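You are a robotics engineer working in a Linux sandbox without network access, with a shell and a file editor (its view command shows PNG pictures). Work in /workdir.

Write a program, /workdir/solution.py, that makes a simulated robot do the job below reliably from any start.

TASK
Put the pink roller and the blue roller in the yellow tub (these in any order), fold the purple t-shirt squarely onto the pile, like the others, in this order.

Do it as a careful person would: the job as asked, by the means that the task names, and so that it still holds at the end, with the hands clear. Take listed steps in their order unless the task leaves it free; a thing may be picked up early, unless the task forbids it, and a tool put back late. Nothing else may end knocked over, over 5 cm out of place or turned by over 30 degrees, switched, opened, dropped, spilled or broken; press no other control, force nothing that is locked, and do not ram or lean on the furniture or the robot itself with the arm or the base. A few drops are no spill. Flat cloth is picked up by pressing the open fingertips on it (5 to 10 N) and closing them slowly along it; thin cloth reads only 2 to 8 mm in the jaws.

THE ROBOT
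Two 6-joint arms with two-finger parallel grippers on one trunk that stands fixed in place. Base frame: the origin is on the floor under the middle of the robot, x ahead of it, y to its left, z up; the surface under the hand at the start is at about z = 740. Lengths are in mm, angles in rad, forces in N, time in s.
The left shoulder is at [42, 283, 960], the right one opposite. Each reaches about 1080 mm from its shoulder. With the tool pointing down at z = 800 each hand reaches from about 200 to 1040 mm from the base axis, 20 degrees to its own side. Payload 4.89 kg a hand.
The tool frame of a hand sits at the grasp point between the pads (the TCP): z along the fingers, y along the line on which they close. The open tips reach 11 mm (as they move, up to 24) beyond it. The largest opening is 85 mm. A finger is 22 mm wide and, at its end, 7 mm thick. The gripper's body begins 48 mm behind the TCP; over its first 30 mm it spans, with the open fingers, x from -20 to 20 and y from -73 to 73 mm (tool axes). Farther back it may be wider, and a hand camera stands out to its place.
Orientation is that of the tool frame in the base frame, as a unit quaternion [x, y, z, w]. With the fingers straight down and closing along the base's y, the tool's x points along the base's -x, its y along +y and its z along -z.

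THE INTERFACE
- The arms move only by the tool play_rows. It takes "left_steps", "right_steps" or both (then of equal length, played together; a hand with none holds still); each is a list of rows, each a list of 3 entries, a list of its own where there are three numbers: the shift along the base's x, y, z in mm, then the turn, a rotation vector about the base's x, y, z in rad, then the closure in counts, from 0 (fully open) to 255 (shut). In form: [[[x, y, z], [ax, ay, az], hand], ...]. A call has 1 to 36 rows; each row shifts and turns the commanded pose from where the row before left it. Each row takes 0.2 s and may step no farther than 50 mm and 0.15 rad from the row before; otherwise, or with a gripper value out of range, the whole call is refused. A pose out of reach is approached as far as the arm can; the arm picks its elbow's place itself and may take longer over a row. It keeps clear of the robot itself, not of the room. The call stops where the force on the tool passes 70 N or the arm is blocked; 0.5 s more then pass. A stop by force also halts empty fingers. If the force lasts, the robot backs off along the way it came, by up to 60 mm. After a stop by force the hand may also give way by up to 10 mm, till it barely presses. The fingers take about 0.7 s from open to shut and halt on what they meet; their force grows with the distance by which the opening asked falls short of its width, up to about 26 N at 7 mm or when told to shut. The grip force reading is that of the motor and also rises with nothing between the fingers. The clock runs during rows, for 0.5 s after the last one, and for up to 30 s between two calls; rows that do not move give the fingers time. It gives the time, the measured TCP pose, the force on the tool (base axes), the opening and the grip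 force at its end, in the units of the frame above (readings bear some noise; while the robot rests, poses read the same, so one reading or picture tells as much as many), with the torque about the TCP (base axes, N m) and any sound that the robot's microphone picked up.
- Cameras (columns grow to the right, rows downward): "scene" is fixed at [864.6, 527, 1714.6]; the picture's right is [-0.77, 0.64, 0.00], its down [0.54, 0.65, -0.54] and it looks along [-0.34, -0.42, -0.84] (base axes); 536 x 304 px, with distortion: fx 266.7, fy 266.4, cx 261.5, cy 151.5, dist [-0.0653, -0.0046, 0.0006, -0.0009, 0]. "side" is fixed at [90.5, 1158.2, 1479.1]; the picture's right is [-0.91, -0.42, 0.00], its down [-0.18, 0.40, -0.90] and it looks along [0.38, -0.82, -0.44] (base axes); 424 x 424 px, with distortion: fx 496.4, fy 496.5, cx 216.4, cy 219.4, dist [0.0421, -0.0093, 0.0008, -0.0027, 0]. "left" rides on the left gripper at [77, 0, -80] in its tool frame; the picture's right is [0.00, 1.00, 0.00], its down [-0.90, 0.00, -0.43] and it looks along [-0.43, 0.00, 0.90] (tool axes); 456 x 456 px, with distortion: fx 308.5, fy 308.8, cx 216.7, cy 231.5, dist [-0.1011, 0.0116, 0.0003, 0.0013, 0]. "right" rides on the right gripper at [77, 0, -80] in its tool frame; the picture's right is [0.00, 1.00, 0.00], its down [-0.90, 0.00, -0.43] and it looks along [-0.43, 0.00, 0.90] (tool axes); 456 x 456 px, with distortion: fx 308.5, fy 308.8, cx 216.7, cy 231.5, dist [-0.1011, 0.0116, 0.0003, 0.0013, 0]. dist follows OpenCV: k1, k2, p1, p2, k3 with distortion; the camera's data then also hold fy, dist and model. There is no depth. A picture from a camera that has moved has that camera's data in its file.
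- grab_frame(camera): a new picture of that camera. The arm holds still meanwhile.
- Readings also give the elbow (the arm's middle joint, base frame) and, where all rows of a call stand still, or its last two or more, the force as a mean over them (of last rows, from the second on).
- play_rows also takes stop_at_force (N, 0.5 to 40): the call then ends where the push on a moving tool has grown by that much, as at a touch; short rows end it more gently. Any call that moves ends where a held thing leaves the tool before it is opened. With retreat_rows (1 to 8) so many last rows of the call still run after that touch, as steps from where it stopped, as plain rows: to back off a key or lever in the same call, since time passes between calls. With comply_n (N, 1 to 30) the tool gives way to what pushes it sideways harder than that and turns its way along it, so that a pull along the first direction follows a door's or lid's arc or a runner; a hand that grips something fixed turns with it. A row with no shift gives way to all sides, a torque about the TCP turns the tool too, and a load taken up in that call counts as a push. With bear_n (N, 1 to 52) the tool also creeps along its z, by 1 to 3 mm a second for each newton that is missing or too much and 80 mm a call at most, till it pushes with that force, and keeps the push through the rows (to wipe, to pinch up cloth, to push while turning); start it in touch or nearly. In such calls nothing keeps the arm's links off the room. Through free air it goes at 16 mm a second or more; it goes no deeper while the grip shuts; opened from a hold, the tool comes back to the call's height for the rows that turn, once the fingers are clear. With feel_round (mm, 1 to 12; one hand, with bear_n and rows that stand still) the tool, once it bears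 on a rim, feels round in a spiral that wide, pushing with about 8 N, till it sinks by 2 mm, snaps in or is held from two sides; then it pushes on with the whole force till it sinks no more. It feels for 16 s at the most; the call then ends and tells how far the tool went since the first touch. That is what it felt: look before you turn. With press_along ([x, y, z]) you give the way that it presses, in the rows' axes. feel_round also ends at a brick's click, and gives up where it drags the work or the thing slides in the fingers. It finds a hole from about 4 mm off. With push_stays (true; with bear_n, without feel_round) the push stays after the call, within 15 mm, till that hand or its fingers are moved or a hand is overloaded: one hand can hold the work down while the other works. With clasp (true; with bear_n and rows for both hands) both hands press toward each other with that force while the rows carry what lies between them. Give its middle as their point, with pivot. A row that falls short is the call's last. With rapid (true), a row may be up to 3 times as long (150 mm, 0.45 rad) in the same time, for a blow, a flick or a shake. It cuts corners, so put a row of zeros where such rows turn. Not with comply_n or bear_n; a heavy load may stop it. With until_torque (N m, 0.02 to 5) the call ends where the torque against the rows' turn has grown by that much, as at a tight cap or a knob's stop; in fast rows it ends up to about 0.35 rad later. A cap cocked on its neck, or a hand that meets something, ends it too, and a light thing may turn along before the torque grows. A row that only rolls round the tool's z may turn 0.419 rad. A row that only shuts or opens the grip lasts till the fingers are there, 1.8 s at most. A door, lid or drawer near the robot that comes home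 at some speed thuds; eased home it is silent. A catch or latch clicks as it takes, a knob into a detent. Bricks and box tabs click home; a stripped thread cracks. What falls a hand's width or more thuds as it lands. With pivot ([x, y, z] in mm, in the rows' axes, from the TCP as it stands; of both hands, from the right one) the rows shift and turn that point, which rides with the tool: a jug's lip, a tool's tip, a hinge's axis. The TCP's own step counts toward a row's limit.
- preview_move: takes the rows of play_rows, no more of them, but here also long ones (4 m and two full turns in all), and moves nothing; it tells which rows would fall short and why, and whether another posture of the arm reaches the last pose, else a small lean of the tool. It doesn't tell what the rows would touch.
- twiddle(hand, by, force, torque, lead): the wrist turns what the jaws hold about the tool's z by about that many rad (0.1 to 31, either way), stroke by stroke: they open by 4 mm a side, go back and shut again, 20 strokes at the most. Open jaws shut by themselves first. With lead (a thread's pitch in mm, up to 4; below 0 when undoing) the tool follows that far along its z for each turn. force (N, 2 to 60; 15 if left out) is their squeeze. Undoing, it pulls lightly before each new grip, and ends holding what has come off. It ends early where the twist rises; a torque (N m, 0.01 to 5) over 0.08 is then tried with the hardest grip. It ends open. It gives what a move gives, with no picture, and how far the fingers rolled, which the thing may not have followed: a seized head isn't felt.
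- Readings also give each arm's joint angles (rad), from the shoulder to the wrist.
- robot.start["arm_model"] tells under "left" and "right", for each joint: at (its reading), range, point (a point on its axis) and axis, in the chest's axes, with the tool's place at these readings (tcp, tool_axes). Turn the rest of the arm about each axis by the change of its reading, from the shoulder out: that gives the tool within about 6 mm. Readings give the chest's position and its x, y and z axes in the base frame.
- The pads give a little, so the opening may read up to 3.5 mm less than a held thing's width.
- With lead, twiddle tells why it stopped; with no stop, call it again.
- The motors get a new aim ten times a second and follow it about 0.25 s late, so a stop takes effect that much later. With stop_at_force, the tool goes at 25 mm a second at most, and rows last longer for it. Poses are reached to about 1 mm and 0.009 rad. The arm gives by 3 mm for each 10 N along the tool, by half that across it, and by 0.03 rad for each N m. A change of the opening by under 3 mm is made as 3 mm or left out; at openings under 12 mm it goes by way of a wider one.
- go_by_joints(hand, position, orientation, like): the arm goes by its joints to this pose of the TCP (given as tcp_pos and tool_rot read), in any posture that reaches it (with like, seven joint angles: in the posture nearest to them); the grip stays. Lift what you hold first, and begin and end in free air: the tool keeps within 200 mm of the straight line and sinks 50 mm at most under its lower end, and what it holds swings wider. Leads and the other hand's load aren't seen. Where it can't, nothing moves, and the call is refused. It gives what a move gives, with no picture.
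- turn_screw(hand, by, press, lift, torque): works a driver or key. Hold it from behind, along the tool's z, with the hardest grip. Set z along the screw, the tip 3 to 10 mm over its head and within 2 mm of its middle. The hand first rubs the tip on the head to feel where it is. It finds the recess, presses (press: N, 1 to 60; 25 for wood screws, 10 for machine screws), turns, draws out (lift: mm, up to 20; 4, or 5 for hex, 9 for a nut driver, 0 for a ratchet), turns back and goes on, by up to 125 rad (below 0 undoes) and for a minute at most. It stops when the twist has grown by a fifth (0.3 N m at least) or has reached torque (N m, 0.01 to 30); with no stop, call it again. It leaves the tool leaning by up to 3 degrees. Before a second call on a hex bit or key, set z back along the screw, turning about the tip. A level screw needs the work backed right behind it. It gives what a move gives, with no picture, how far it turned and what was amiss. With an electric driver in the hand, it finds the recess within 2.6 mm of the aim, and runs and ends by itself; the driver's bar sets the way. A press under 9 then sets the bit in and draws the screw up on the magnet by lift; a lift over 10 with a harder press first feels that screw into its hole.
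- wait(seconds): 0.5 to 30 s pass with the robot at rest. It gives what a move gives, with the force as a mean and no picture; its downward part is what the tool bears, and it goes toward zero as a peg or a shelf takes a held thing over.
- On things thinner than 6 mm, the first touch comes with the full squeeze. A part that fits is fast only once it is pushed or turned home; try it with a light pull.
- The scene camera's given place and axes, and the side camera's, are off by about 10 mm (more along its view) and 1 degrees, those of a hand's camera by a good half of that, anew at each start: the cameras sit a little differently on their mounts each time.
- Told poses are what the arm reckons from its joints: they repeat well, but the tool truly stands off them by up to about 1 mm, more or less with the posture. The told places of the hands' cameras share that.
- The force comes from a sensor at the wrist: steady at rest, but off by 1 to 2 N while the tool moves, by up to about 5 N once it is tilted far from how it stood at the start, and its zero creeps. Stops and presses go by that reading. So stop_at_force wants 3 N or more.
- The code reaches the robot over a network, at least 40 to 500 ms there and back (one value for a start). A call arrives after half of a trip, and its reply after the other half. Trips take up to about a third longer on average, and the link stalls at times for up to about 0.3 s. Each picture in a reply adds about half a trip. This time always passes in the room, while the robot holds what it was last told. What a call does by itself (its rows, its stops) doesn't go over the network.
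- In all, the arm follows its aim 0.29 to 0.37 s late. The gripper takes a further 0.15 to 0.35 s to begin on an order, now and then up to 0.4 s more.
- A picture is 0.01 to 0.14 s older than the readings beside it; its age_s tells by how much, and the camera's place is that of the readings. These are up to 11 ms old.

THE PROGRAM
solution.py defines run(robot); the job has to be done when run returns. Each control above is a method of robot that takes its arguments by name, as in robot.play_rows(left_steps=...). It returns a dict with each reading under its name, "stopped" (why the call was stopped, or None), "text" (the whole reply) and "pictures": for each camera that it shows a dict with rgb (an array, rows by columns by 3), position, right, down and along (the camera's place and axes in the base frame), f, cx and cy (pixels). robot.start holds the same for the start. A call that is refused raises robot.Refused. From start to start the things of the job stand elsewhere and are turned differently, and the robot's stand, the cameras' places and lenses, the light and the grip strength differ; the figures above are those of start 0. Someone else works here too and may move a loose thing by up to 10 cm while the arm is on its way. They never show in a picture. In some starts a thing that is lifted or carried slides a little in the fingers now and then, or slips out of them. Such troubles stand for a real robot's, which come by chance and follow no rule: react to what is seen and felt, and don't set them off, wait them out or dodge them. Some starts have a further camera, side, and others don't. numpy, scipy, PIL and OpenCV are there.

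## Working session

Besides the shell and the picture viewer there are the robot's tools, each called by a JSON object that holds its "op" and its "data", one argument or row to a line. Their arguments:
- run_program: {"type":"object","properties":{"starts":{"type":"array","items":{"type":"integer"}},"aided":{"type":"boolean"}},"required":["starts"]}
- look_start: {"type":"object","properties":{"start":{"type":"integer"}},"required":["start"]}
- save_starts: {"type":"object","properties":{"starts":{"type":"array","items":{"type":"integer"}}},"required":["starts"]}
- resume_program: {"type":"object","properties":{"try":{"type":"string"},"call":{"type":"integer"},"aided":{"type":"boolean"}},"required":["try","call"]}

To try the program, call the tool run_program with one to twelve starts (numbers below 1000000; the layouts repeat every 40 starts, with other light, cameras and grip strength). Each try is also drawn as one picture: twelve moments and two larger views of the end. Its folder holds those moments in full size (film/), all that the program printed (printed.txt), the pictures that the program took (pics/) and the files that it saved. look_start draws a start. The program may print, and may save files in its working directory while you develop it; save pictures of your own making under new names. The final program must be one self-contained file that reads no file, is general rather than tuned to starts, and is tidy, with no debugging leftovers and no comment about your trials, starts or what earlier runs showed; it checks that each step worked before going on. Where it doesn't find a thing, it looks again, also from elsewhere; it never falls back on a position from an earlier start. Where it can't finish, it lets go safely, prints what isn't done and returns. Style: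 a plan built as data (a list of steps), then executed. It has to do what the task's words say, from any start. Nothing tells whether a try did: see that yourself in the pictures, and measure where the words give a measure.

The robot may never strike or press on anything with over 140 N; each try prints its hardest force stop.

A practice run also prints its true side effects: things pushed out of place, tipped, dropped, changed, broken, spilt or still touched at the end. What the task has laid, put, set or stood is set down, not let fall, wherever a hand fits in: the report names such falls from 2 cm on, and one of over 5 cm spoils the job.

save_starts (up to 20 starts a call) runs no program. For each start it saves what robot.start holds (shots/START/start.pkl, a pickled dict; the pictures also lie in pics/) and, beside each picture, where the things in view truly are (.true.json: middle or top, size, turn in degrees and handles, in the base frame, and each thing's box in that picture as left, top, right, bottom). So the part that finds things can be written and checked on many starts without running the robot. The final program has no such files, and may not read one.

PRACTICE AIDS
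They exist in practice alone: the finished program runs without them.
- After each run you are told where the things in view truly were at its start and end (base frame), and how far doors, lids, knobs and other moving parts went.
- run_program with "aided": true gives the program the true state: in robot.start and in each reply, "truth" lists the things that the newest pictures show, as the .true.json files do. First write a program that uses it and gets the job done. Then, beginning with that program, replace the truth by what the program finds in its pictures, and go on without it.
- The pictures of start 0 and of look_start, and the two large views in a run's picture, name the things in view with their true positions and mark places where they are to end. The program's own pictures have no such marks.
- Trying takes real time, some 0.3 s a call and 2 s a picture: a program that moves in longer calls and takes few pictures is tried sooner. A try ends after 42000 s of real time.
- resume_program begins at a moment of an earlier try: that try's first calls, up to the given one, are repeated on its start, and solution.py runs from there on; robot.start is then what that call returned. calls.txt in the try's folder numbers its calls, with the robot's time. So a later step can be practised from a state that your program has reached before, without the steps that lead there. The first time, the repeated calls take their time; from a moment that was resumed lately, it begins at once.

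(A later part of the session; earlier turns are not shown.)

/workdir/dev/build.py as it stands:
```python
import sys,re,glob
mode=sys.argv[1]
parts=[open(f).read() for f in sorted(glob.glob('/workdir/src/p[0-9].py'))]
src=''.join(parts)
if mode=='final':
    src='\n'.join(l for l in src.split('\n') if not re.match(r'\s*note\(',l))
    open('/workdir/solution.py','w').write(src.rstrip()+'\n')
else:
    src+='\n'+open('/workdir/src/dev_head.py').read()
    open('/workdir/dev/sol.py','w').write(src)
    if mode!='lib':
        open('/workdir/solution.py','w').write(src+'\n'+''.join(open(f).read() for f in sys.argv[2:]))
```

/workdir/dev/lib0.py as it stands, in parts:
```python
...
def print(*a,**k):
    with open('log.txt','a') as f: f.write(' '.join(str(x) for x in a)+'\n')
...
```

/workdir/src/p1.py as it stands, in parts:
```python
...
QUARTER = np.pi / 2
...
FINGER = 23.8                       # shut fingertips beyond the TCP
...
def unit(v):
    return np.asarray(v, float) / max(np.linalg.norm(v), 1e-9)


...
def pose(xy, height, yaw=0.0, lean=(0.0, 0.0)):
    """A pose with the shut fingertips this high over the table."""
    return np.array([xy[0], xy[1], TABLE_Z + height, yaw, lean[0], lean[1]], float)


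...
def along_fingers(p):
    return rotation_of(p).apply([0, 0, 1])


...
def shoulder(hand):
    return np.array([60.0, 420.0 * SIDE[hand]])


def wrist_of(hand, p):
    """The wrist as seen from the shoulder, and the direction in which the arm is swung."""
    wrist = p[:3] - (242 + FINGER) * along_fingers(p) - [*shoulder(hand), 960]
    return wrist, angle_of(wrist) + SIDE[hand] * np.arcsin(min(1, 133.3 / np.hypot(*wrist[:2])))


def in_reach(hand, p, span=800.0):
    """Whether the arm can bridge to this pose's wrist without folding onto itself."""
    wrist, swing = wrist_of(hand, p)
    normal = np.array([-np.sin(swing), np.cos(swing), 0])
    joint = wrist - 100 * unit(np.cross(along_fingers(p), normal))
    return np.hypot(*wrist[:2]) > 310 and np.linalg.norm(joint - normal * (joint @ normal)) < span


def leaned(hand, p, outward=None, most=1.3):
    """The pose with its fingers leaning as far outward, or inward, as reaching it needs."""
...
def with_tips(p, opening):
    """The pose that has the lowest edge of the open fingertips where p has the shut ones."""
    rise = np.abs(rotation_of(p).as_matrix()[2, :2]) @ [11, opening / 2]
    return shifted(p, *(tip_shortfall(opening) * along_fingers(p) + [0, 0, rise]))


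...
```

```bash
cd /workdir && for s in 36 26 27 4 37 7; do echo "=== $s"; grep -v "TRUTH\|picture\|calibrated" runs/017_start$s/log.txt | tail -n +7 | cut -c1-330; cat runs/017_start$s/printed.txt; done
```

```text
=== 36
#19 t=25.6 rows=9 real=23 l:[428 431 1094] F[-0.5 -0.5 -0.4] o=85.0 r:[634 -429 1047] F[-1 0.4 0.3] o=85.0  
pile ([573 -482] -0.00704 [114 102])
edge 195 wall -645 tub ([349 -363] 1.22 [82 56]) rollers {3:[423 -167] 4:[349 -210]} shirt ([582 406] -0.671 [123 106])
   T pink (578 -481) -89
   T gree (586 -476) -91
#21 t=27.7 rows=2 real=26 l:[427 439 1094] F[0 -0.4 -0.2] o=85.0 r:[635 -429 1047] F[-0.9 0.5 0.6] o=85.0  
pile ([573 -482] -0.00817 [114 102])
slide 0
   T pink (578 -481) -89
   T gree (586 -476) -91
#23 t=31.8 rows=13 real=28 l:[388 90 1042] F[0.1 1.2 -0.1] o=85.0 r:[388 -72 1042] F[0.6 0.2 -0.3] o=85.0  
#24 t=36.4 rows=20 real=31 l:[646 -358 1040] F[-1.6 4 -0.7] o=85.0 r:[647 -507 1047] F[0 -0.7 0] o=85.0  stopped in row 14 (right hand): the arm was blocked (forearm on someth
SETBACK the move ended early: stopped in row 14 (right hand): the arm was blocked (forearm on something outside); the commanded pose is now the measured one
#25 t=37.6 rows=1 real=32 l:[646 -358 1041] F[-1.7 4.4 -0.7] o=85.0 r:[647 -507 1047] F[0.3 -0.2 0.1] o=85.0  
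#26 t=38.8 rows=1 real=33 l:[646 -358 1041] F[-1.6 4.3 -0.8] o=85.0 r:[647 -507 1047] F[0.2 -0.3 0.1] o=85.0  
#27 t=43.9 rows=20 real=36 l:[427 438 1094] F[-0.1 -0.3 -0.4] o=85.0 r:[635 -428 1048] F[-0.5 -0.4 0.1] o=85.0  
pile ([573 -481] -0.00893 [114 102])
   T pink (578 -481) -89
   T gree (586 -476) -91
=== 26
#19 t=21.8 rows=9 real=21 l:[603 429 1094] F[0.7 -0.5 -0.4] o=85.1 r:[896 -487 1069] F[0.2 0.4 0.2] o=85.1  
pile ([926 -534] -0.00983 [115 105])
edge 546 wall -703 tub ([706 -422] -1.53 [78 63]) rollers {3:[727 -164] 4:[687 -292]} shirt ([890 367] -0.856 [122 101])
   T pink (928 -530) -89
   T gree (937 -526) -91
#21 t=23.5 rows=2 real=23 l:[603 429 1094] F[0.5 -0.3 -0.5] o=85.1 r:[895 -487 1069] F[-0.2 0.1 0.8] o=85.1  
pile ([926 -533] -0.00982 [115 105])
slide 410
#23 t=28.2 rows=17 real=27 r:[930 -678 805] F[-0.3 0.2 0] o=85.1  
#24 t=30.8 rows=2 real=29 r:[930 -678 758] F[-0.6 0.3 -0.1] o=85.1 {stop_at_force:10} 
#25 t=35.8 rows=21 real=35 r:[930 -242 810] F[0.2 0.1 0.6] o=85.1  
#26 t=39.4 rows=14 real=38 l:[602 430 1094] F[0.4 -0.1 -0.2] o=85.1 r:[866 -107 1076] F[-0.3 -0.6 -0.3] o=85.1  
pile ([917 -111] 0.088 [114 105])
slide 0
   T pink (919 -110) -84
   T gree (934 -115) -88
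#28 t=42.8 rows=12 real=40 l:[738 81 1042] F[0.2 0.1 -0.5] o=85.1 r:[739 -81 1042] F[0.4 -0.8 0.1] o=85.1  
#29 t=46.4 rows=14 real=42 l:[810 -39 817] F[0 1 -1] o=85.1 r:[824 -200 817] F[0.8 -2.2 0.7] o=85.1  
#30 t=47.8 rows=3 real=43 l:[760 -39 916] F[0.2 0.7 -0.9] o=85.1 r:[775 -200 916] F[0.3 -1.2 0.2] o=85.1  
#31 t=51.6 rows=14 real=45 l:[603 429 1094] F[0.1 -0.2 -0.2] o=85.1 r:[857 -109 1075] F[-0.1 -0.9 -0.1] o=85.1  
pile ([917 -112] 0.087 [114 105])
#33 t=55.7 rows=15 real=48 l:[922 43 804] F[0.3 0.6 -0.1] o=85.1 r:[603 -428 1094] F[0 0.1 0.1] o=85.1  
#34 t=58.4 rows=2 real=50 l:[921 42 757] F[0.4 0 0] o=85.1 {stop_at_force:10} 
#35 t=61.6 rows=12 real=53 l:[922 -70 845] F[0.7 1 -0.4] o=85.1  
#36 t=65.7 rows=16 real=56 l:[603 429 1094] F[0 -0.5 -0.4] o=85.1 r:[888 -219 1068] F[0.7 0.1 0.4] o=85.1  
pile ([903 -205] -0.0729 [116 105])
#38 t=69.9 rows=16 real=59 l:[907 -50 805] F[0.4 0.7 0.1] o=85.1 r:[602 -428 1093] F[0.5 0.4 0.5] o=85.1  
#39 t=72.6 rows=2 real=61 l:[907 -50 758] F[0.3 0.6 0.2] o=85.1 {stop_at_force:10} 
#40 t=74.6 rows=12 real=63 l:[906 -124 761] F[1.1 4.7 5] o=85.5   left hand out of reach, approached as far as the arm can: row 6 (row 6: joint 3 at its end (1 is at the shoulder); short by 7.0 mm and 0.0 rad)
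CRASH Traceback (most recent call last):
  File "solution.py", line 1356, in run
    return_pile(job,False); tr()
    ~~~~~~~~~~~^^^^^^^^^^^
  File "solution.py", line 1199, in return_pile
    rig.go(*[{**tips(hand, centre + (goal - centre) * done, 17, 3), "step": 25} for done in (0, 0.25, 0.5, 0.75, 1)],
    ~~~~~~^^^^^^^^^^^^^^^^^^^^^^^^^^^^^^^^^^^^^^^^^^^^^^^^^^^^^^^^^^^^^^^^^^^^^^^^^^^^^^^^^^^^^^^^^^^^^^^^^^^^^^^^^^^
           tips(hand, goal, 40, 90))
           ^^^^^^^^^^^^^^^^^^^^^^^^^
  File "solution.py", line 346, in go
    raise Setback("the move ended early: " + why)
<run_path>.Setback: the move ended early: out of reach

=== 27
#19 t=24.9 rows=10 real=22 l:[603 429 1094] F[0.1 -0.9 0] o=85.2 r:[895 -576 1068] F[0.3 -0.1 -0.5] o=85.2  
pile ([924 -637] -0.00825 [112 102])
edge 546 wall -800 tub ([681 -583] -1.41 [93 59]) rollers {3:[700 -272] 4:[746 -359]} shirt ([899 268] -1.54 [127 92])
   T pink (928 -630) -89
   T gree (937 -626) -91
#21 t=27.1 rows=4 real=24 l:[602 332 1094] F[-0.4 1.1 0.2] o=85.2 r:[894 -584 1069] F[0.2 0.1 -0.1] o=85.2  
pile ([923 -637] -0.00699 [112 102])
slide 500
#23 t=32.9 rows=17 real=28 r:[928 -777 805] F[0.9 0.2 0.4] o=85.2  
#24 t=36.5 rows=2 real=31 r:[928 -778 758] F[1.7 0.6 0.1] o=85.2 {stop_at_force:10} 
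#25 t=42.1 rows=24 real=38 r:[928 -251 810] F[0.8 -0.1 -0.3] o=85.2  
#26 t=45.8 rows=14 real=41 l:[603 332 1094] F[0 -0.1 -0.4] o=85.2 r:[864 -120 1076] F[0.5 0 0] o=85.2  
pile ([917 -125] 0.0853 [111 102])
slide 0
   T pink (920 -119) -84
   T gree (935 -123) -87
#28 t=50.2 rows=12 real=44 l:[739 -15 1043] F[-1 0.2 0.9] o=85.2 r:[740 -178 1042] F[0.1 0 0.1] o=85.2  
#29 t=54.7 rows=14 real=46 l:[810 -53 817] F[-0.7 -0.1 0.4] o=85.2 r:[824 -214 816] F[-0.2 -0.4 -0.1] o=85.2  
#30 t=56.1 rows=3 real=47 l:[760 -53 916] F[-1.6 0.4 1.3] o=85.2 r:[775 -214 916] F[-0.1 -0.2 -0.7] o=85.2  
#31 t=60.0 rows=14 real=50 l:[604 332 1094] F[-0.4 -0.2 0.7] o=85.2 r:[873 -124 1072] F[0.1 -0.3 -0.1] o=85.2  
pile ([916 -126] 0.0881 [111 102])
#33 t=64.2 rows=15 real=53 l:[921 26 804] F[0.4 -0.4 1.3] o=85.2 r:[604 -526 1094] F[0.8 -0.1 0.2] o=85.2  
#34 t=66.9 rows=2 real=54 l:[922 26 757] F[-0.9 -0.5 1.7] o=85.2 {stop_at_force:10} 
#35 t=69.8 rows=12 real=57 l:[920 -95 761] F[-0.4 2 6.6] o=85.6   left hand out of reach, approached as far as the arm can: row 10 (row 10: joint 3 at its end (1 is at the shoulder); short by 15.0 mm and 0.0 rad)
CRASH Traceback (most recent call last):
  File "solution.py", line 1356, in run
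    return_pile(job,False); tr()
    ~~~~~~~~~~~^^^^^^^^^^^
  File "solution.py", line 1199, in return_pile
    rig.go(*[{**tips(hand, centre + (goal - centre) * done, 17, 3), "step": 25} for done in (0, 0.25, 0.5, 0.75, 1)],
    ~~~~~~^^^^^^^^^^^^^^^^^^^^^^^^^^^^^^^^^^^^^^^^^^^^^^^^^^^^^^^^^^^^^^^^^^^^^^^^^^^^^^^^^^^^^^^^^^^^^^^^^^^^^^^^^^^
           tips(hand, goal, 40, 90))
           ^^^^^^^^^^^^^^^^^^^^^^^^^
  File "solution.py", line 346, in go
    raise Setback("the move ended early: " + why)
<run_path>.Setback: the move ended early: out of reach

=== 4
#19 t=25.5 rows=10 real=22 l:[428 431 1094] F[-0.3 -0.1 0] o=85.3 r:[633 -534 1049] F[-0.7 0.2 0.3] o=85.3  
pile ([576 -585] -0.00171 [115 103])
edge 196 wall -750 tub ([369 -507] -1.54 [89 57]) rollers {3:[360 -219] 4:[341 -334]} shirt ([585 330] -1.25 [129 96])
   T pink (578 -581) -89
   T gree (586 -576) -91
#21 t=27.6 rows=2 real=24 l:[428 385 1094] F[-0.7 0.6 0] o=85.3 r:[638 -533 1049] F[-1.3 0.3 -0.2] o=85.3  
pile ([575 -585] -0.00516 [115 103])
slide 70
#23 t=32.5 rows=17 real=27 r:[579 -727 805] F[4.2 -0.2 -2.4] o=85.3  
#24 t=35.3 rows=2 real=29 r:[579 -727 759] F[4 -0.2 -2.8] o=85.3 {stop_at_force:10} 
#25 t=38.2 rows=10 real=32 r:[579 -617 811] F[0.1 0.2 -0.4] o=85.3  
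#26 t=42.0 rows=14 real=35 l:[428 386 1094] F[-0.3 -0.2 -0.1] o=85.3 r:[638 -485 1048] F[-0.6 0 -0.1] o=85.3  
pile ([568 -482] 0.0724 [115 104])
slide 0
   T pink (569 -479) -84
   T gree (584 -485) -87
#28 t=46.0 rows=13 real=37 l:[389 37 1043] F[0.4 1.3 -1.1] o=85.3 r:[389 -125 1043] F[1.4 0.3 -0.8] o=85.3  
#29 t=50.6 rows=19 real=40 l:[514 -405 870] F[-0.4 0.1 -2.8] o=85.3 r:[529 -567 872] F[1.9 0.2 -0.9] o=85.3  stopped in row 19 (left hand): the arm was blocked (arm near the other left hand out of reach, approached as far as the arm can: row 19 (row 19: the arm would meet the other arm; short by 24.0 mm and 0.017 rad) right hand
SETBACK the move ended early: stopped in row 19 (left hand): the arm was blocked (arm near the other arm); the commanded pose is now the measured one
#30 t=51.8 rows=1 real=41 l:[518 -402 871] F[0.3 1.4 -2.2] o=85.3 r:[530 -566 873] F[2.6 0.9 -0.7] o=85.3  
#31 t=52.9 rows=1 real=42 l:[518 -403 889] F[0.9 2.1 -2.4] o=85.3 r:[530 -566 890] F[2.3 1.2 -1.1] o=85.3  
#32 t=57.8 rows=19 real=45 l:[428 386 1093] F[-0.2 -0.3 0] o=85.3 r:[632 -480 1049] F[-0.5 0.2 0.1] o=85.3  
pile ([568 -482] 0.0734 [115 104])
#34 t=62.0 rows=14 real=47 l:[428 386 1094] F[-0.1 0.1 0.2] o=85.3 r:[573 -330 804] F[1.2 0.1 -0.4] o=85.3  
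#35 t=64.8 rows=2 real=49 r:[573 -330 756] F[0.8 0.1 -0.4] o=85.3 {stop_at_force:10} 
#36 t=68.2 rows=12 real=53 r:[581 -440 843] F[1.2 0.1 -1.1] o=85.3  
#37 t=71.7 rows=13 real=55 l:[428 386 1094] F[-0.1 0 0.2] o=85.3 r:[640 -534 1049] F[-0.9 0.1 0.1] o=85.3  
pile ([562 -576] -0.0746 [115 103])
   T pink (564 -573) -93
   T gree (576 -578) -94
=== 37
#19 t=26.5 rows=8 real=23 l:[554 430 1094] F[0.1 -1.2 0.2] o=85.2 r:[862 -383 1053] F[0.1 0.1 0.2] o=85.2  
pile ([825 -433] -0.0183 [114 102])
edge 447 wall -598 tub ([589 -357] -1.34 [79 58]) rollers {3:[701 -95] 4:[638 -105]} shirt ([773 498] -1.21 [133 96])
   T pink (828 -431) -89
   T gree (836 -426) -91
#21 t=28.8 rows=3 real=25 l:[554 487 1094] F[0.2 0.6 0.1] o=85.2 r:[864 -382 1054] F[0.5 0 0.2] o=85.2  
pile ([825 -433] -0.0214 [114 102])
slide 150
#23 t=33.4 rows=17 real=29 r:[829 -575 806] F[-0.6 0.8 1.4] o=85.2  
#24 t=36.1 rows=2 real=30 r:[829 -575 758] F[-0.8 0.8 1.6] o=85.2 {stop_at_force:10} 
#25 t=38.3 rows=12 real=33 r:[828 -469 753] F[0.2 0.1 0.1] o=85.2  stopped in row 8 (right hand): the arm was blocked (forearm on somethi
SETBACK the move ended early: stopped in row 8 (right hand): the arm was blocked (forearm on something outside); the commanded pose is now the measured one
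#26 t=39.3 rows=1 real=34 l:[554 486 1094] F[0.1 0 0.5] o=85.2 r:[828 -469 752] F[0.4 -0.3 0.1] o=85.2  
#27 t=40.5 rows=4 real=36 l:[554 486 1094] F[0.5 -0.1 -0.1] o=85.2 r:[828 -470 776] F[-0.1 0.2 0.4] o=85.2  stopped in row 3 (right hand): the arm was blocked; the commanded pose
   T gree (832 -351) -87
   T pink (816 -345) -83
#28 t=43.9 rows=13 real=38 l:[641 138 1042] F[0.5 -0.3 -1] o=85.2 r:[639 -24 1043] F[0 -0.4 -1.6] o=85.2  
#29 t=47.1 rows=20 real=40 l:[870 -264 1039] F[0.4 1.8 -2.3] o=85.2 r:[877 -438 1048] F[-0.6 -0.4 -1.6] o=85.2   left hand out of reach, approached as far as the arm can: row 11 (row 11: joint 3 at its end (1 is at the shoulder); short by 8.0 mm and 0.017 rad)
SETBACK the move ended early: out of reach
#30 t=48.9 rows=1 real=41 l:[869 -265 1040] F[0.8 1.6 -2.4] o=85.2 r:[877 -437 1048] F[-0.6 -0.1 -1.7] o=85.2  
#31 t=50.2 rows=2 real=42 l:[868 -263 1036] F[0.9 1.9 -2.6] o=85.2 r:[877 -437 1048] F[-0.6 -0.2 -1.5] o=85.2  
#32 t=55.9 rows=20 real=45 l:[554 486 1094] F[-0.1 -0.1 -0.4] o=85.2 r:[862 -386 1053] F[0.3 -0.3 -0.2] o=85.2  
#34 t=57.6 rows=3 real=47 l:[554 486 1094] F[0 0.2 -0.1] o=85.2 r:[846 -343 1053] F[-0.2 0.1 0.3] o=85.2  
pile ([815 -341] 0.0214 [113 109])
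#36 t=61.7 rows=14 real=50 l:[554 486 1094] F[0 -0.7 -0.3] o=85.2 r:[820 -191 803] F[-0.2 -0.1 0.9] o=85.2  
#37 t=64.3 rows=2 real=51 r:[820 -191 755] F[0.1 0 0.7] o=85.2 {stop_at_force:10} 
#38 t=66.7 rows=8 real=54 r:[830 -289 843] F[0.4 -0.1 -0.3] o=85.2  
#39 t=70.1 rows=13 real=56 l:[554 486 1094] F[-0.5 -0.6 -0.6] o=85.2 r:[863 -382 1053] F[0.2 0.3 0] o=85.2  
pile ([809 -423] -0.147 [114 102])
   T pink (811 -421) -97
   T gree (823 -426) -94
=== 7
#19 t=28.3 rows=8 real=25 l:[578 431 1094] F[0.1 -0.2 -0.5] o=85.2 r:[889 -436 1060] F[-0.3 0.5 -0.2] o=85.2  
pile ([876 -483] -0.00829 [116 104])
edge 497 wall -652 tub ([667 -382] -1.54 [78 62]) rollers {3:[757 -168] 4:[644 -191]} shirt ([880 418] -0.808 [123 106])
   T pink (878 -481) -89
   T gree (886 -476) -91
#21 t=30.4 rows=2 real=27 l:[578 437 1094] F[-0.2 -0.7 0] o=85.2 r:[888 -436 1059] F[0 0.1 -0.2] o=85.2  
pile ([876 -483] -0.0111 [116 104])
slide 270
#23 t=35.4 rows=17 real=31 r:[880 -627 805] F[-1.9 -0.2 1.4] o=85.2  
#24 t=38.3 rows=2 real=33 r:[880 -627 758] F[-2 -0.8 1.3] o=85.2 {stop_at_force:10} 
#25 t=42.5 rows=16 real=38 r:[880 -331 811] F[-0.4 -0.5 -0.2] o=85.2  
#26 t=46.2 rows=14 real=40 l:[578 437 1094] F[0.4 -0.5 -0.8] o=85.2 r:[860 -198 1065] F[-0.8 0.4 0.2] o=85.2  
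pile ([867 -199] 0.0935 [115 104])
slide 0
   T pink (869 -198) -83
   T gree (884 -204) -87
#28 t=50.0 rows=12 real=43 l:[689 89 1043] F[0.2 -0.1 -0.5] o=85.2 r:[690 -75 1043] F[0.1 0.7 1.2] o=85.2  
#29 t=54.2 rows=15 real=46 l:[759 -128 817] F[0.9 -1 -0.3] o=85.2 r:[775 -290 817] F[0.9 1.1 1.5] o=85.2  
#30 t=55.7 rows=3 real=47 l:[710 -127 916] F[0.3 -1.3 -0.4] o=85.2 r:[724 -290 917] F[1.1 1.6 2.2] o=85.2  
#31 t=60.1 rows=15 real=49 l:[578 437 1094] F[0.4 -0.7 -0.4] o=85.2 r:[866 -199 1063] F[0.4 -0.3 0.8] o=85.2  
pile ([867 -199] 0.0923 [115 104])
#33 t=64.3 rows=14 real=52 l:[578 437 1094] F[0.2 -0.5 -0.1] o=85.2 r:[872 -47 806] F[-0.5 -0.5 1.1] o=85.2  
#34 t=67.2 rows=2 real=54 r:[872 -47 758] F[-0.8 -0.2 0.7] o=85.2 {stop_at_force:10} 
#35 t=71.3 rows=16 real=59 r:[880 -338 842] F[-0.4 -0.3 -0.2] o=85.2  
#36 t=74.9 rows=13 real=61 l:[578 437 1094] F[0.3 -0.8 -0.2] o=85.2 r:[887 -437 1060] F[-0.1 0.1 -0.6] o=85.2  
pile ([860 -471] -0.0807 [116 104])
   T pink (862 -469) -94
   T gree (875 -473) -95
```

```bash
cd /workdir && for s in 21 11 34 3 12 15; do echo "=== $s"; grep -v "TRUTH\|picture\|calibrated" runs/017_start$s/log.txt | grep "SETB\|CRASH\|stopped\|reach\|slide\|edge\|   T\|pile" | cut -c1-330; done; cat runs/017_start36/calls.txt | tail -8 | cut -c1-400
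```

```text
=== 21
pile ([627 -435] -0.00626 [115 102])
edge 247 wall -597 tub ([376 -347] -1.43 [79 58]) rollers {3:[484 -144] 4:[475 -65]} shirt ([598 451] -1.01 [127 100])
   T pink (628 -431) -89
   T gree (636 -426) -91
pile ([627 -434] -0.00571 [115 102])
slide 0
   T pink (628 -431) -89
   T gree (636 -426) -91
#24 t=32.0 rows=20 real=30 l:[681 -285 1044] F[1.4 -1.5 1.6] o=85.2 r:[684 -435 1048] F[0.1 0.2 0.1] o=85.2  stopped in row 13 (right hand): the arm was blocked (forearm on someth
SETBACK the move ended early: stopped in row 13 (right hand): the arm was blocked (forearm on something outside); the commanded pose is now the measured one
pile ([626 -434] -0.00459 [115 102])
   T pink (628 -431) -89
   T gree (636 -426) -91
=== 11
pile ([628 -533] -0.00977 [114 102])
edge 246 wall -695 tub ([350 -411] -1.54 [82 58]) rollers {3:[484 -178] 4:[420 -200]} shirt ([671 374] -0.845 [125 104])
   T pink (628 -531) -89
   T gree (637 -526) -91
pile ([628 -533] -0.0104 [114 102])
slide 60
pile ([619 -429] 0.076 [114 103])
slide 0
   T pink (619 -427) -84
   T gree (634 -434) -88
pile ([618 -429] 0.0792 [114 103])
pile ([613 -521] -0.0811 [114 102])
   T pink (613 -519) -93
   T gree (626 -524) -95
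=== 34
pile ([676 -683] -0.00937 [115 103])
edge 296 wall -848 tub ([413 -610] 1.35 [96 56]) rollers {3:[536 -381] 4:[469 -382]} shirt ([706 255] -1.07 [124 99])
   T pink (678 -681) -89
   T gree (687 -676) -91
pile ([677 -683] -0.0084 [115 102])
slide 250
pile ([669 -417] 0.0814 [114 103])
slide 0
   T pink (670 -414) -84
   T gree (685 -420) -88
pile ([669 -417] 0.0792 [114 103])
pile ([663 -675] -0.0772 [115 102])
   T pink (664 -672) -93
   T gree (677 -677) -95
=== 3
pile ([674 -484] -0.00818 [113 101])
edge 296 wall -645 tub ([422 -427] 0.889 [86 56]) rollers {3:[458 -117] 4:[535 -254]} shirt ([680 417] -1.01 [133 100])
   T pink (678 -481) -89
   T gree (686 -476) -91
pile ([674 -483] -0.00795 [113 101])
slide 40
#25 t=32.5 rows=10 real=29 r:[675 -505 784] F[-0.3 0.2 0] o=85.1  stopped in row 10 (right hand): the arm was blocked; the commanded pos
SETBACK the move ended early: stopped in row 10 (right hand): the arm was blocked; the commanded pose is now the measured one
   T pink (669 -377) -83
   T gree (684 -383) -87
#29 t=41.8 rows=20 real=35 l:[733 -337 1039] F[0.7 0.9 0.9] o=85.1 r:[737 -493 1047] F[0.6 -1 -0.9] o=85.1  stopped in row 13 (right hand): the arm was blocked (forearm on someth left hand out of reach, approached as far as the arm can: row 13 (row 13: joint 3 at its end (1 is at the shoulder); short by 17.0 mm and 0.017 rad)
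SETBACK the move ended early: stopped in row 13 (right hand): the arm was blocked (forearm on something outside); the commanded pose is now the measured one
pile ([665 -380] 0.0796 [113 102])
pile ([659 -479] -0.0759 [113 101])
   T pink (662 -476) -93
   T gree (675 -481) -95
=== 12
pile ([726 -534] -0.00723 [116 104])
edge 347 wall -702 tub ([462 -392] 1.29 [85 57]) rollers {3:[592 -201] 4:[503 -171]} shirt ([736 368] 0.375 [111 110])
   T pink (728 -531) -89
   T gree (736 -526) -91
pile ([726 -534] -0.0081 [116 104])
slide 140
pile ([717 -380] 0.0713 [116 105])
slide 0
   T pink (719 -378) -84
   T gree (733 -384) -88
pile ([717 -380] 0.0712 [116 105])
pile ([712 -521] -0.0826 [117 104])
   T pink (714 -519) -93
   T gree (726 -523) -95
=== 15
pile ([774 -585] -0.00603 [114 102])
edge 396 wall -750 tub ([538 -444] 1.33 [88 57]) rollers {3:[609 -217] 4:[548 -313]} shirt ([728 310] -0.603 [114 104])
   T pink (778 -581) -89
   T gree (786 -576) -91
pile ([774 -585] -0.00788 [114 102])
slide 240
pile ([766 -330] 0.0844 [114 103])
slide 0
   T pink (769 -326) -84
   T gree (784 -331) -87
pile ([766 -330] 0.0792 [114 103])
pile ([759 -576] -0.0982 [114 102])
   T pink (763 -572) -94
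   T gree (774 -578) -95
21 27.7 s play_rows
22 28.0 s grab_frame
23 31.8 s play_rows
24 36.4 s play_rows
25 37.6 s play_rows
26 38.8 s play_rows
27 43.9 s play_rows
28 44.2 s grab_frame
```

View /workdir/runs/017_start36/film.png

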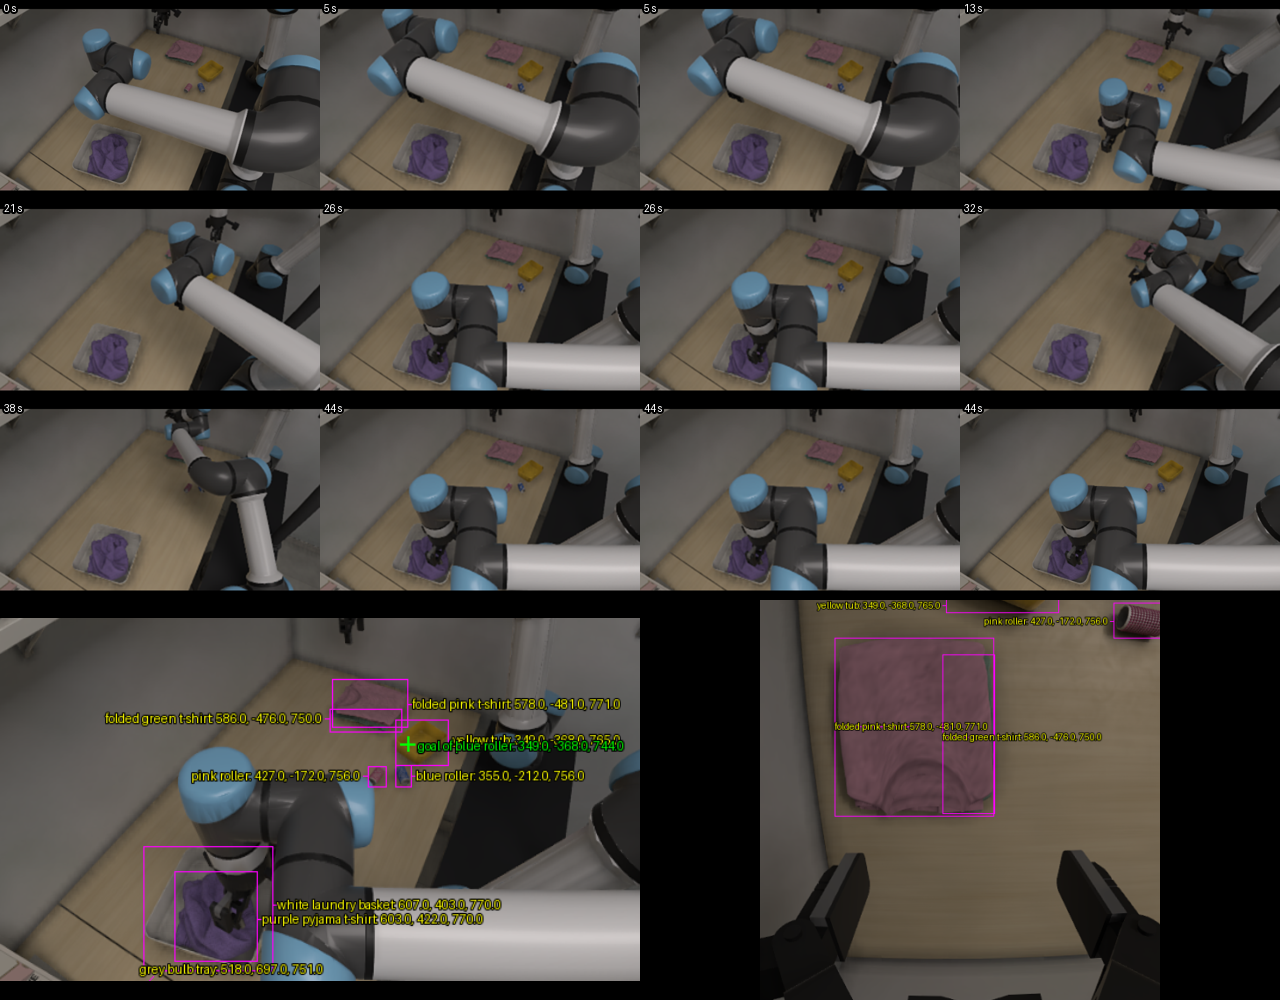

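View /workdir/runs/017_start37/film.png

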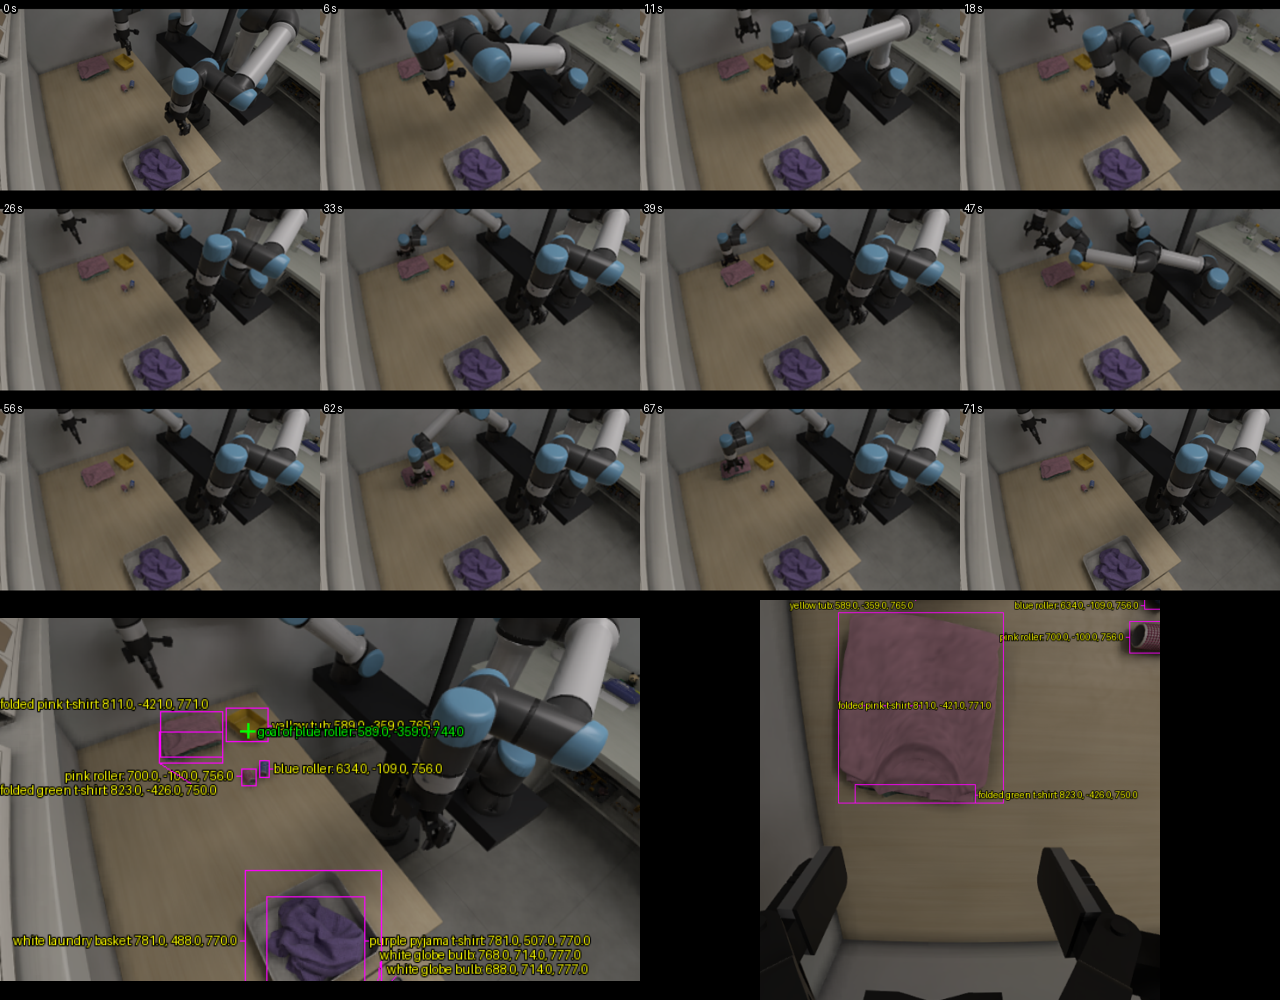

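```bash
cd /workdir && cat dev/off.py dev/tab.py && python3 dev/tab.py 2>/dev/null | head -50; cat > /tmp/w.py <<'E'
exec(open('/workdir/dev/off.py').read())
def w1(p):
    wrist,swing=wrist_of('right',p)
    n=np.array([-np.sin(swing),np.cos(swing),0])
    j=wrist-100*unit(np.cross(along_fingers(p),n)); j=j-n*(j@n)
    return j[:2]+shoulder('right'),swing,wrist[:2]+shoulder('right')
def P(tcp,lean):
    p=np.r_[tcp,0,lean].astype(float); p[:3]+=FINGER*along_fingers(p); return p
for name,tcp,lean,wall in [('B36',(647,-507,1047),(.6,0),-645),('B21',(684,-435,1048),(.6,0),-597),('B3',(737,-493,1047),(.6,0),-645),('B37',(828,-469,753),(0,0),-598),('B3b',(675,-505,784),(0,0),-645),
   ('ok37',(829,-575,758),(0,-.65),-598),('ok4',(579,-727,759),(0,-.65),-750),('ok4b',(579,-617,811),(0,0),-750),('ok27',(928,-778,758),(0,-.65),-800),('ok37v',(862,-383,1053),(-.17,0),-598),('ok37c',(877,-438,1048),(.6,0),-598),('ok4c',(529,-567,872),(.6,0),-750),('ok7',(880,-627,758),(0,-.65),-652),('ok3',(675,-625,758),(0,-.65),-645)]:
    j,s,w=w1(P(tcp,lean)); print(name,j.round(),round(s,2),'j-wall',round(j[1]-wall),'wrist-wall',round(w[1]-wall))
E
python3 /tmp/w.py
```

```text
import os,sys,glob,json,time; os.environ['NOTE']='1'
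os.system('python3 /workdir/dev/build.py lib')
sys.path.insert(0,'/workdir/dev')
from sol import *
import sol
from cam import load
def pics(d,h): return sorted(glob.glob(f'{d}/pics/*{h}.png'))
import json,glob,numpy as np,collections
rows=[];names=collections.Counter()
for s in range(40):
    T={}
    for f in glob.glob(f'shots/{s}/pics/*.true.json'):
        for t in json.load(open(f))['things']: T.setdefault(t['name'],t)
    names.update(list(T))
    b=T.get('white laundry basket',{}); tub=T.get('yellow tub') or T.get('roller tub') or {}
    pile=[t for n,t in T.items() if ('pink' in n or 'green' in n) and 'roller' not in n]
    p=pile[0].get('centre') if pile else None
    rows.append((s,p,b.get('centre'),b.get('yaw'),(tub.get('centre') or tub.get('top')),tub.get('yaw'),len(glob.glob(f'shots/{s}/pics/*side.png'))))
for r in rows: print(r)
print(names)
(0, None, [746.0, 444.0, 770.0], -2.0, [494.0, -425.0, 765.0], -94.0, 1)
(1, None, None, None, [548.0, -436.0, 765.0], -114.0, 1)
(2, [778.0, -481.0, 771.0], None, None, [536.0, -416.0, 765.0], -91.0, 1)
(3, [678.0, -481.0, 771.0], [691.0, 404.0, 770.0], 10.0, [417.0, -435.0, 765.0], -129.0, 1)
(4, [578.0, -581.0, 771.0], [593.0, 317.0, 770.0], -4.0, [369.0, -515.0, 765.0], -88.0, 1)
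(5, None, [847.0, 415.0, 770.0], -8.0, [612.0, -398.0, 765.0], -108.0, 1)
(6, [778.0, -481.0, 771.0], [761.0, 410.0, 770.0], 4.0, [535.0, -402.0, 765.0], -107.0, 1)
(7, None, [906.0, 414.0, 770.0], 1.0, [667.0, -381.0, 765.0], -89.0, 1)
(8, [678.0, -581.0, 771.0], [687.0, 299.0, 770.0], -9.0, [433.0, -483.0, 765.0], -94.0, 1)
(9, [778.0, -481.0, 771.0], [807.0, 421.0, 770.0], 2.0, [523.0, -425.0, 765.0], -82.0, 1)
(10, None, None, None, [679.0, -394.0, 765.0], -116.0, 1)
(11, [628.0, -531.0, 771.0], [693.0, 367.0, 770.0], 8.0, [347.0, -419.0, 765.0], -88.0, 1)
(12, [728.0, -531.0, 771.0], [753.0, 352.0, 770.0], -20.0, [462.0, -394.0, 765.0], -106.0, 1)
(13, [778.0, -481.0, 771.0], [763.0, 409.0, 770.0], -11.0, [530.0, -423.0, 765.0], -116.0, 1)
(14, [678.0, -581.0, 771.0], [740.0, 329.0, 770.0], 7.0, [435.0, -451.0, 765.0], -123.0, 1)
(15, [778.0, -581.0, 771.0], [755.0, 307.0, 770.0], 10.0, [539.0, -451.0, 765.0], -103.0, 1)
(16, None, [863.0, 438.0, 770.0], 0.0, [618.0, -427.0, 765.0], -117.0, 1)
(17, [578.0, -581.0, 771.0], [578.0, 298.0, 770.0], 13.0, [353.0, -483.0, 765.0], -94.0, 1)
(18, [578.0, -581.0, 771.0], [597.0, 322.0, 770.0], -5.0, [329.0, -555.0, 765.0], -100.0, 1)
(19, None, [925.0, 366.0, 770.0], 2.0, [686.0, -475.0, 765.0], -62.0, 1)
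(20, None, [678.0, 298.0, 770.0], -17.0, [449.0, -468.0, 765.0], -109.0, 1)
(21, [628.0, -431.0, 771.0], [619.0, 451.0, 770.0], 24.0, [376.0, -348.0, 744.0], -81.0, 1)
(22, None, None, None, [616.0, -450.0, 765.0], -107.0, 1)
(23, None, [857.0, 469.0, 770.0], -6.0, [562.0, -352.0, 765.0], -70.0, 1)
(24, [778.0, -481.0, 771.0], [794.0, 427.0, 770.0], 4.0, [518.0, -446.0, 765.0], -120.0, 1)
(25, None, None, None, [623.0, -406.0, 765.0], -90.0, 1)
(26, None, None, None, [705.0, -420.0, 765.0], -88.0, 1)
(27, None, None, None, [682.0, -600.0, 765.0], -81.0, 1)
(28, None, [815.0, 461.0, 770.0], 2.0, [559.0, -332.0, 765.0], -95.0, 1)
(29, [678.0, -481.0, 771.0], [695.0, 408.0, 770.0], -11.0, [427.0, -453.0, 765.0], -109.0, 1)
(30, [678.0, -581.0, 771.0], [709.0, 340.0, 770.0], -2.0, [429.0, -439.0, 765.0], -94.0, 1)
(31, [878.0, -580.0, 771.0], [886.0, 314.0, 770.0], 16.0, [601.0, -536.0, 765.0], -68.0, 1)
(32, None, None, None, [616.0, -427.0, 765.0], -102.0, 1)
(33, None, [894.0, 421.0, 770.0], -5.0, [612.0, -409.0, 765.0], -80.0, 1)
(34, [678.0, -681.0, 771.0], [718.0, 241.0, 770.0], 2.0, [407.0, -627.0, 765.0], -102.0, 1)
(35, [678.0, -481.0, 771.0], [701.0, 414.0, 770.0], 8.0, [391.0, -427.0, 765.0], -102.0, 1)
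(36, [578.0, -481.0, 771.0], [607.0, 403.0, 770.0], 12.0, [349.0, -368.0, 744.0], -110.0, 1)
(37, [828.0, -431.0, 771.0], [781.0, 488.0, 770.0], -1.0, [589.0, -359.0, 765.0], -76.0, 1)
(38, None, None, None, [640.0, -407.0, 765.0], -109.0, 1)
(39, None, None, None, [692.0, -434.0, 765.0], -104.0, 1)
Counter({'pink roller': 40, 'blue roller': 40, 'purple pyjama t-shirt': 40, 'roller tub': 39, 'yellow tub': 38, 'white laundry basket': 30, 'folded pink t-shirt': 22, 'folded green t-shirt': 21, 'white globe bulb': 8, 'grey bulb tray': 1})
B36 [ 372. -585.] -0.49 j-wall 60 wrist-wall 138
B21 [ 427. -537.] -0.31 j-wall 60 wrist-wall 162
B3 [ 472. -585.] -0.38 j-wall 60 wrist-wall 152
B37 [ 699. -575.] -0.24 j-wall 23 wrist-wall 129
B3b [ 535. -595.] -0.35 j-wall 50 wrist-wall 140
ok37 [ 707. -541.] -0.19 j-wall 57 wrist-wall 169
ok4 [ 430. -646.] -0.55 j-wall 104 wrist-wall 169
ok4b [ 421. -670.] -0.61 j-wall 80 wrist-wall 133
ok27 [ 789. -718.] -0.39 j-wall 82 wrist-wall 168
ok37v [ 790. -504.] -0.11 j-wall 94 wrist-wall 215
ok37c [ 630. -550.] -0.22 j-wall 48 wrist-wall 160
ok4c [ 234. -596.] -0.79 j-wall 154 wrist-wall 183
ok7 [ 753. -587.] -0.24 j-wall 65 wrist-wall 171
ok3 [ 541. -575.] -0.31 j-wall 70 wrist-wall 166
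```

```bash
cd /workdir && cat > /tmp/w.py <<'E'
exec(open('/workdir/dev/off.py').read())
def pp(hand, xy, height, yaw, lean,most):
    outward = np.array([1.0, 0]) if hand == "right" else np.array([0, -1.0])
    return with_tips(leaned(hand, pose(xy, height, yaw, (0, lean)), outward, most), 85)
for x in (878,905,913,928):
  for span in (800,806):
    out=[]
    for lean,most in ((-.2,.15),(-.1,.15),(0,.15),(-.1,.2)):
        ys=[y for y in range(-300,100,5) if in_reach('right',pp('right',(x,y),45,-QUARTER,lean,most),span)]
        out.append(max(ys))
    for most in (.45,.65,.8):
        ys=[y for y in range(-300,100,5) if in_reach('left',pp('left',(x,y),3,QUARTER,-.2,most),span)]
        out.append(min(ys))
    print(x,span,out)
E
python3 /tmp/w.py
```

```text
878 800 [-10, 15, 40, 35, -80, -80, -80]
878 806 [0, 25, 50, 45, -135, -160, -165]
905 800 [-60, -35, -10, -15, 5, 5, 5]
905 806 [-50, -25, 0, 0, -80, -105, -110]
913 800 [-75, -50, -25, -30, 20, 20, 20]
913 806 [-65, -40, -15, -15, -60, -85, -95]
928 800 [-110, -85, -60, -60, 45, 45, 45]
928 806 [-95, -70, -45, -45, -20, -45, -55]
```

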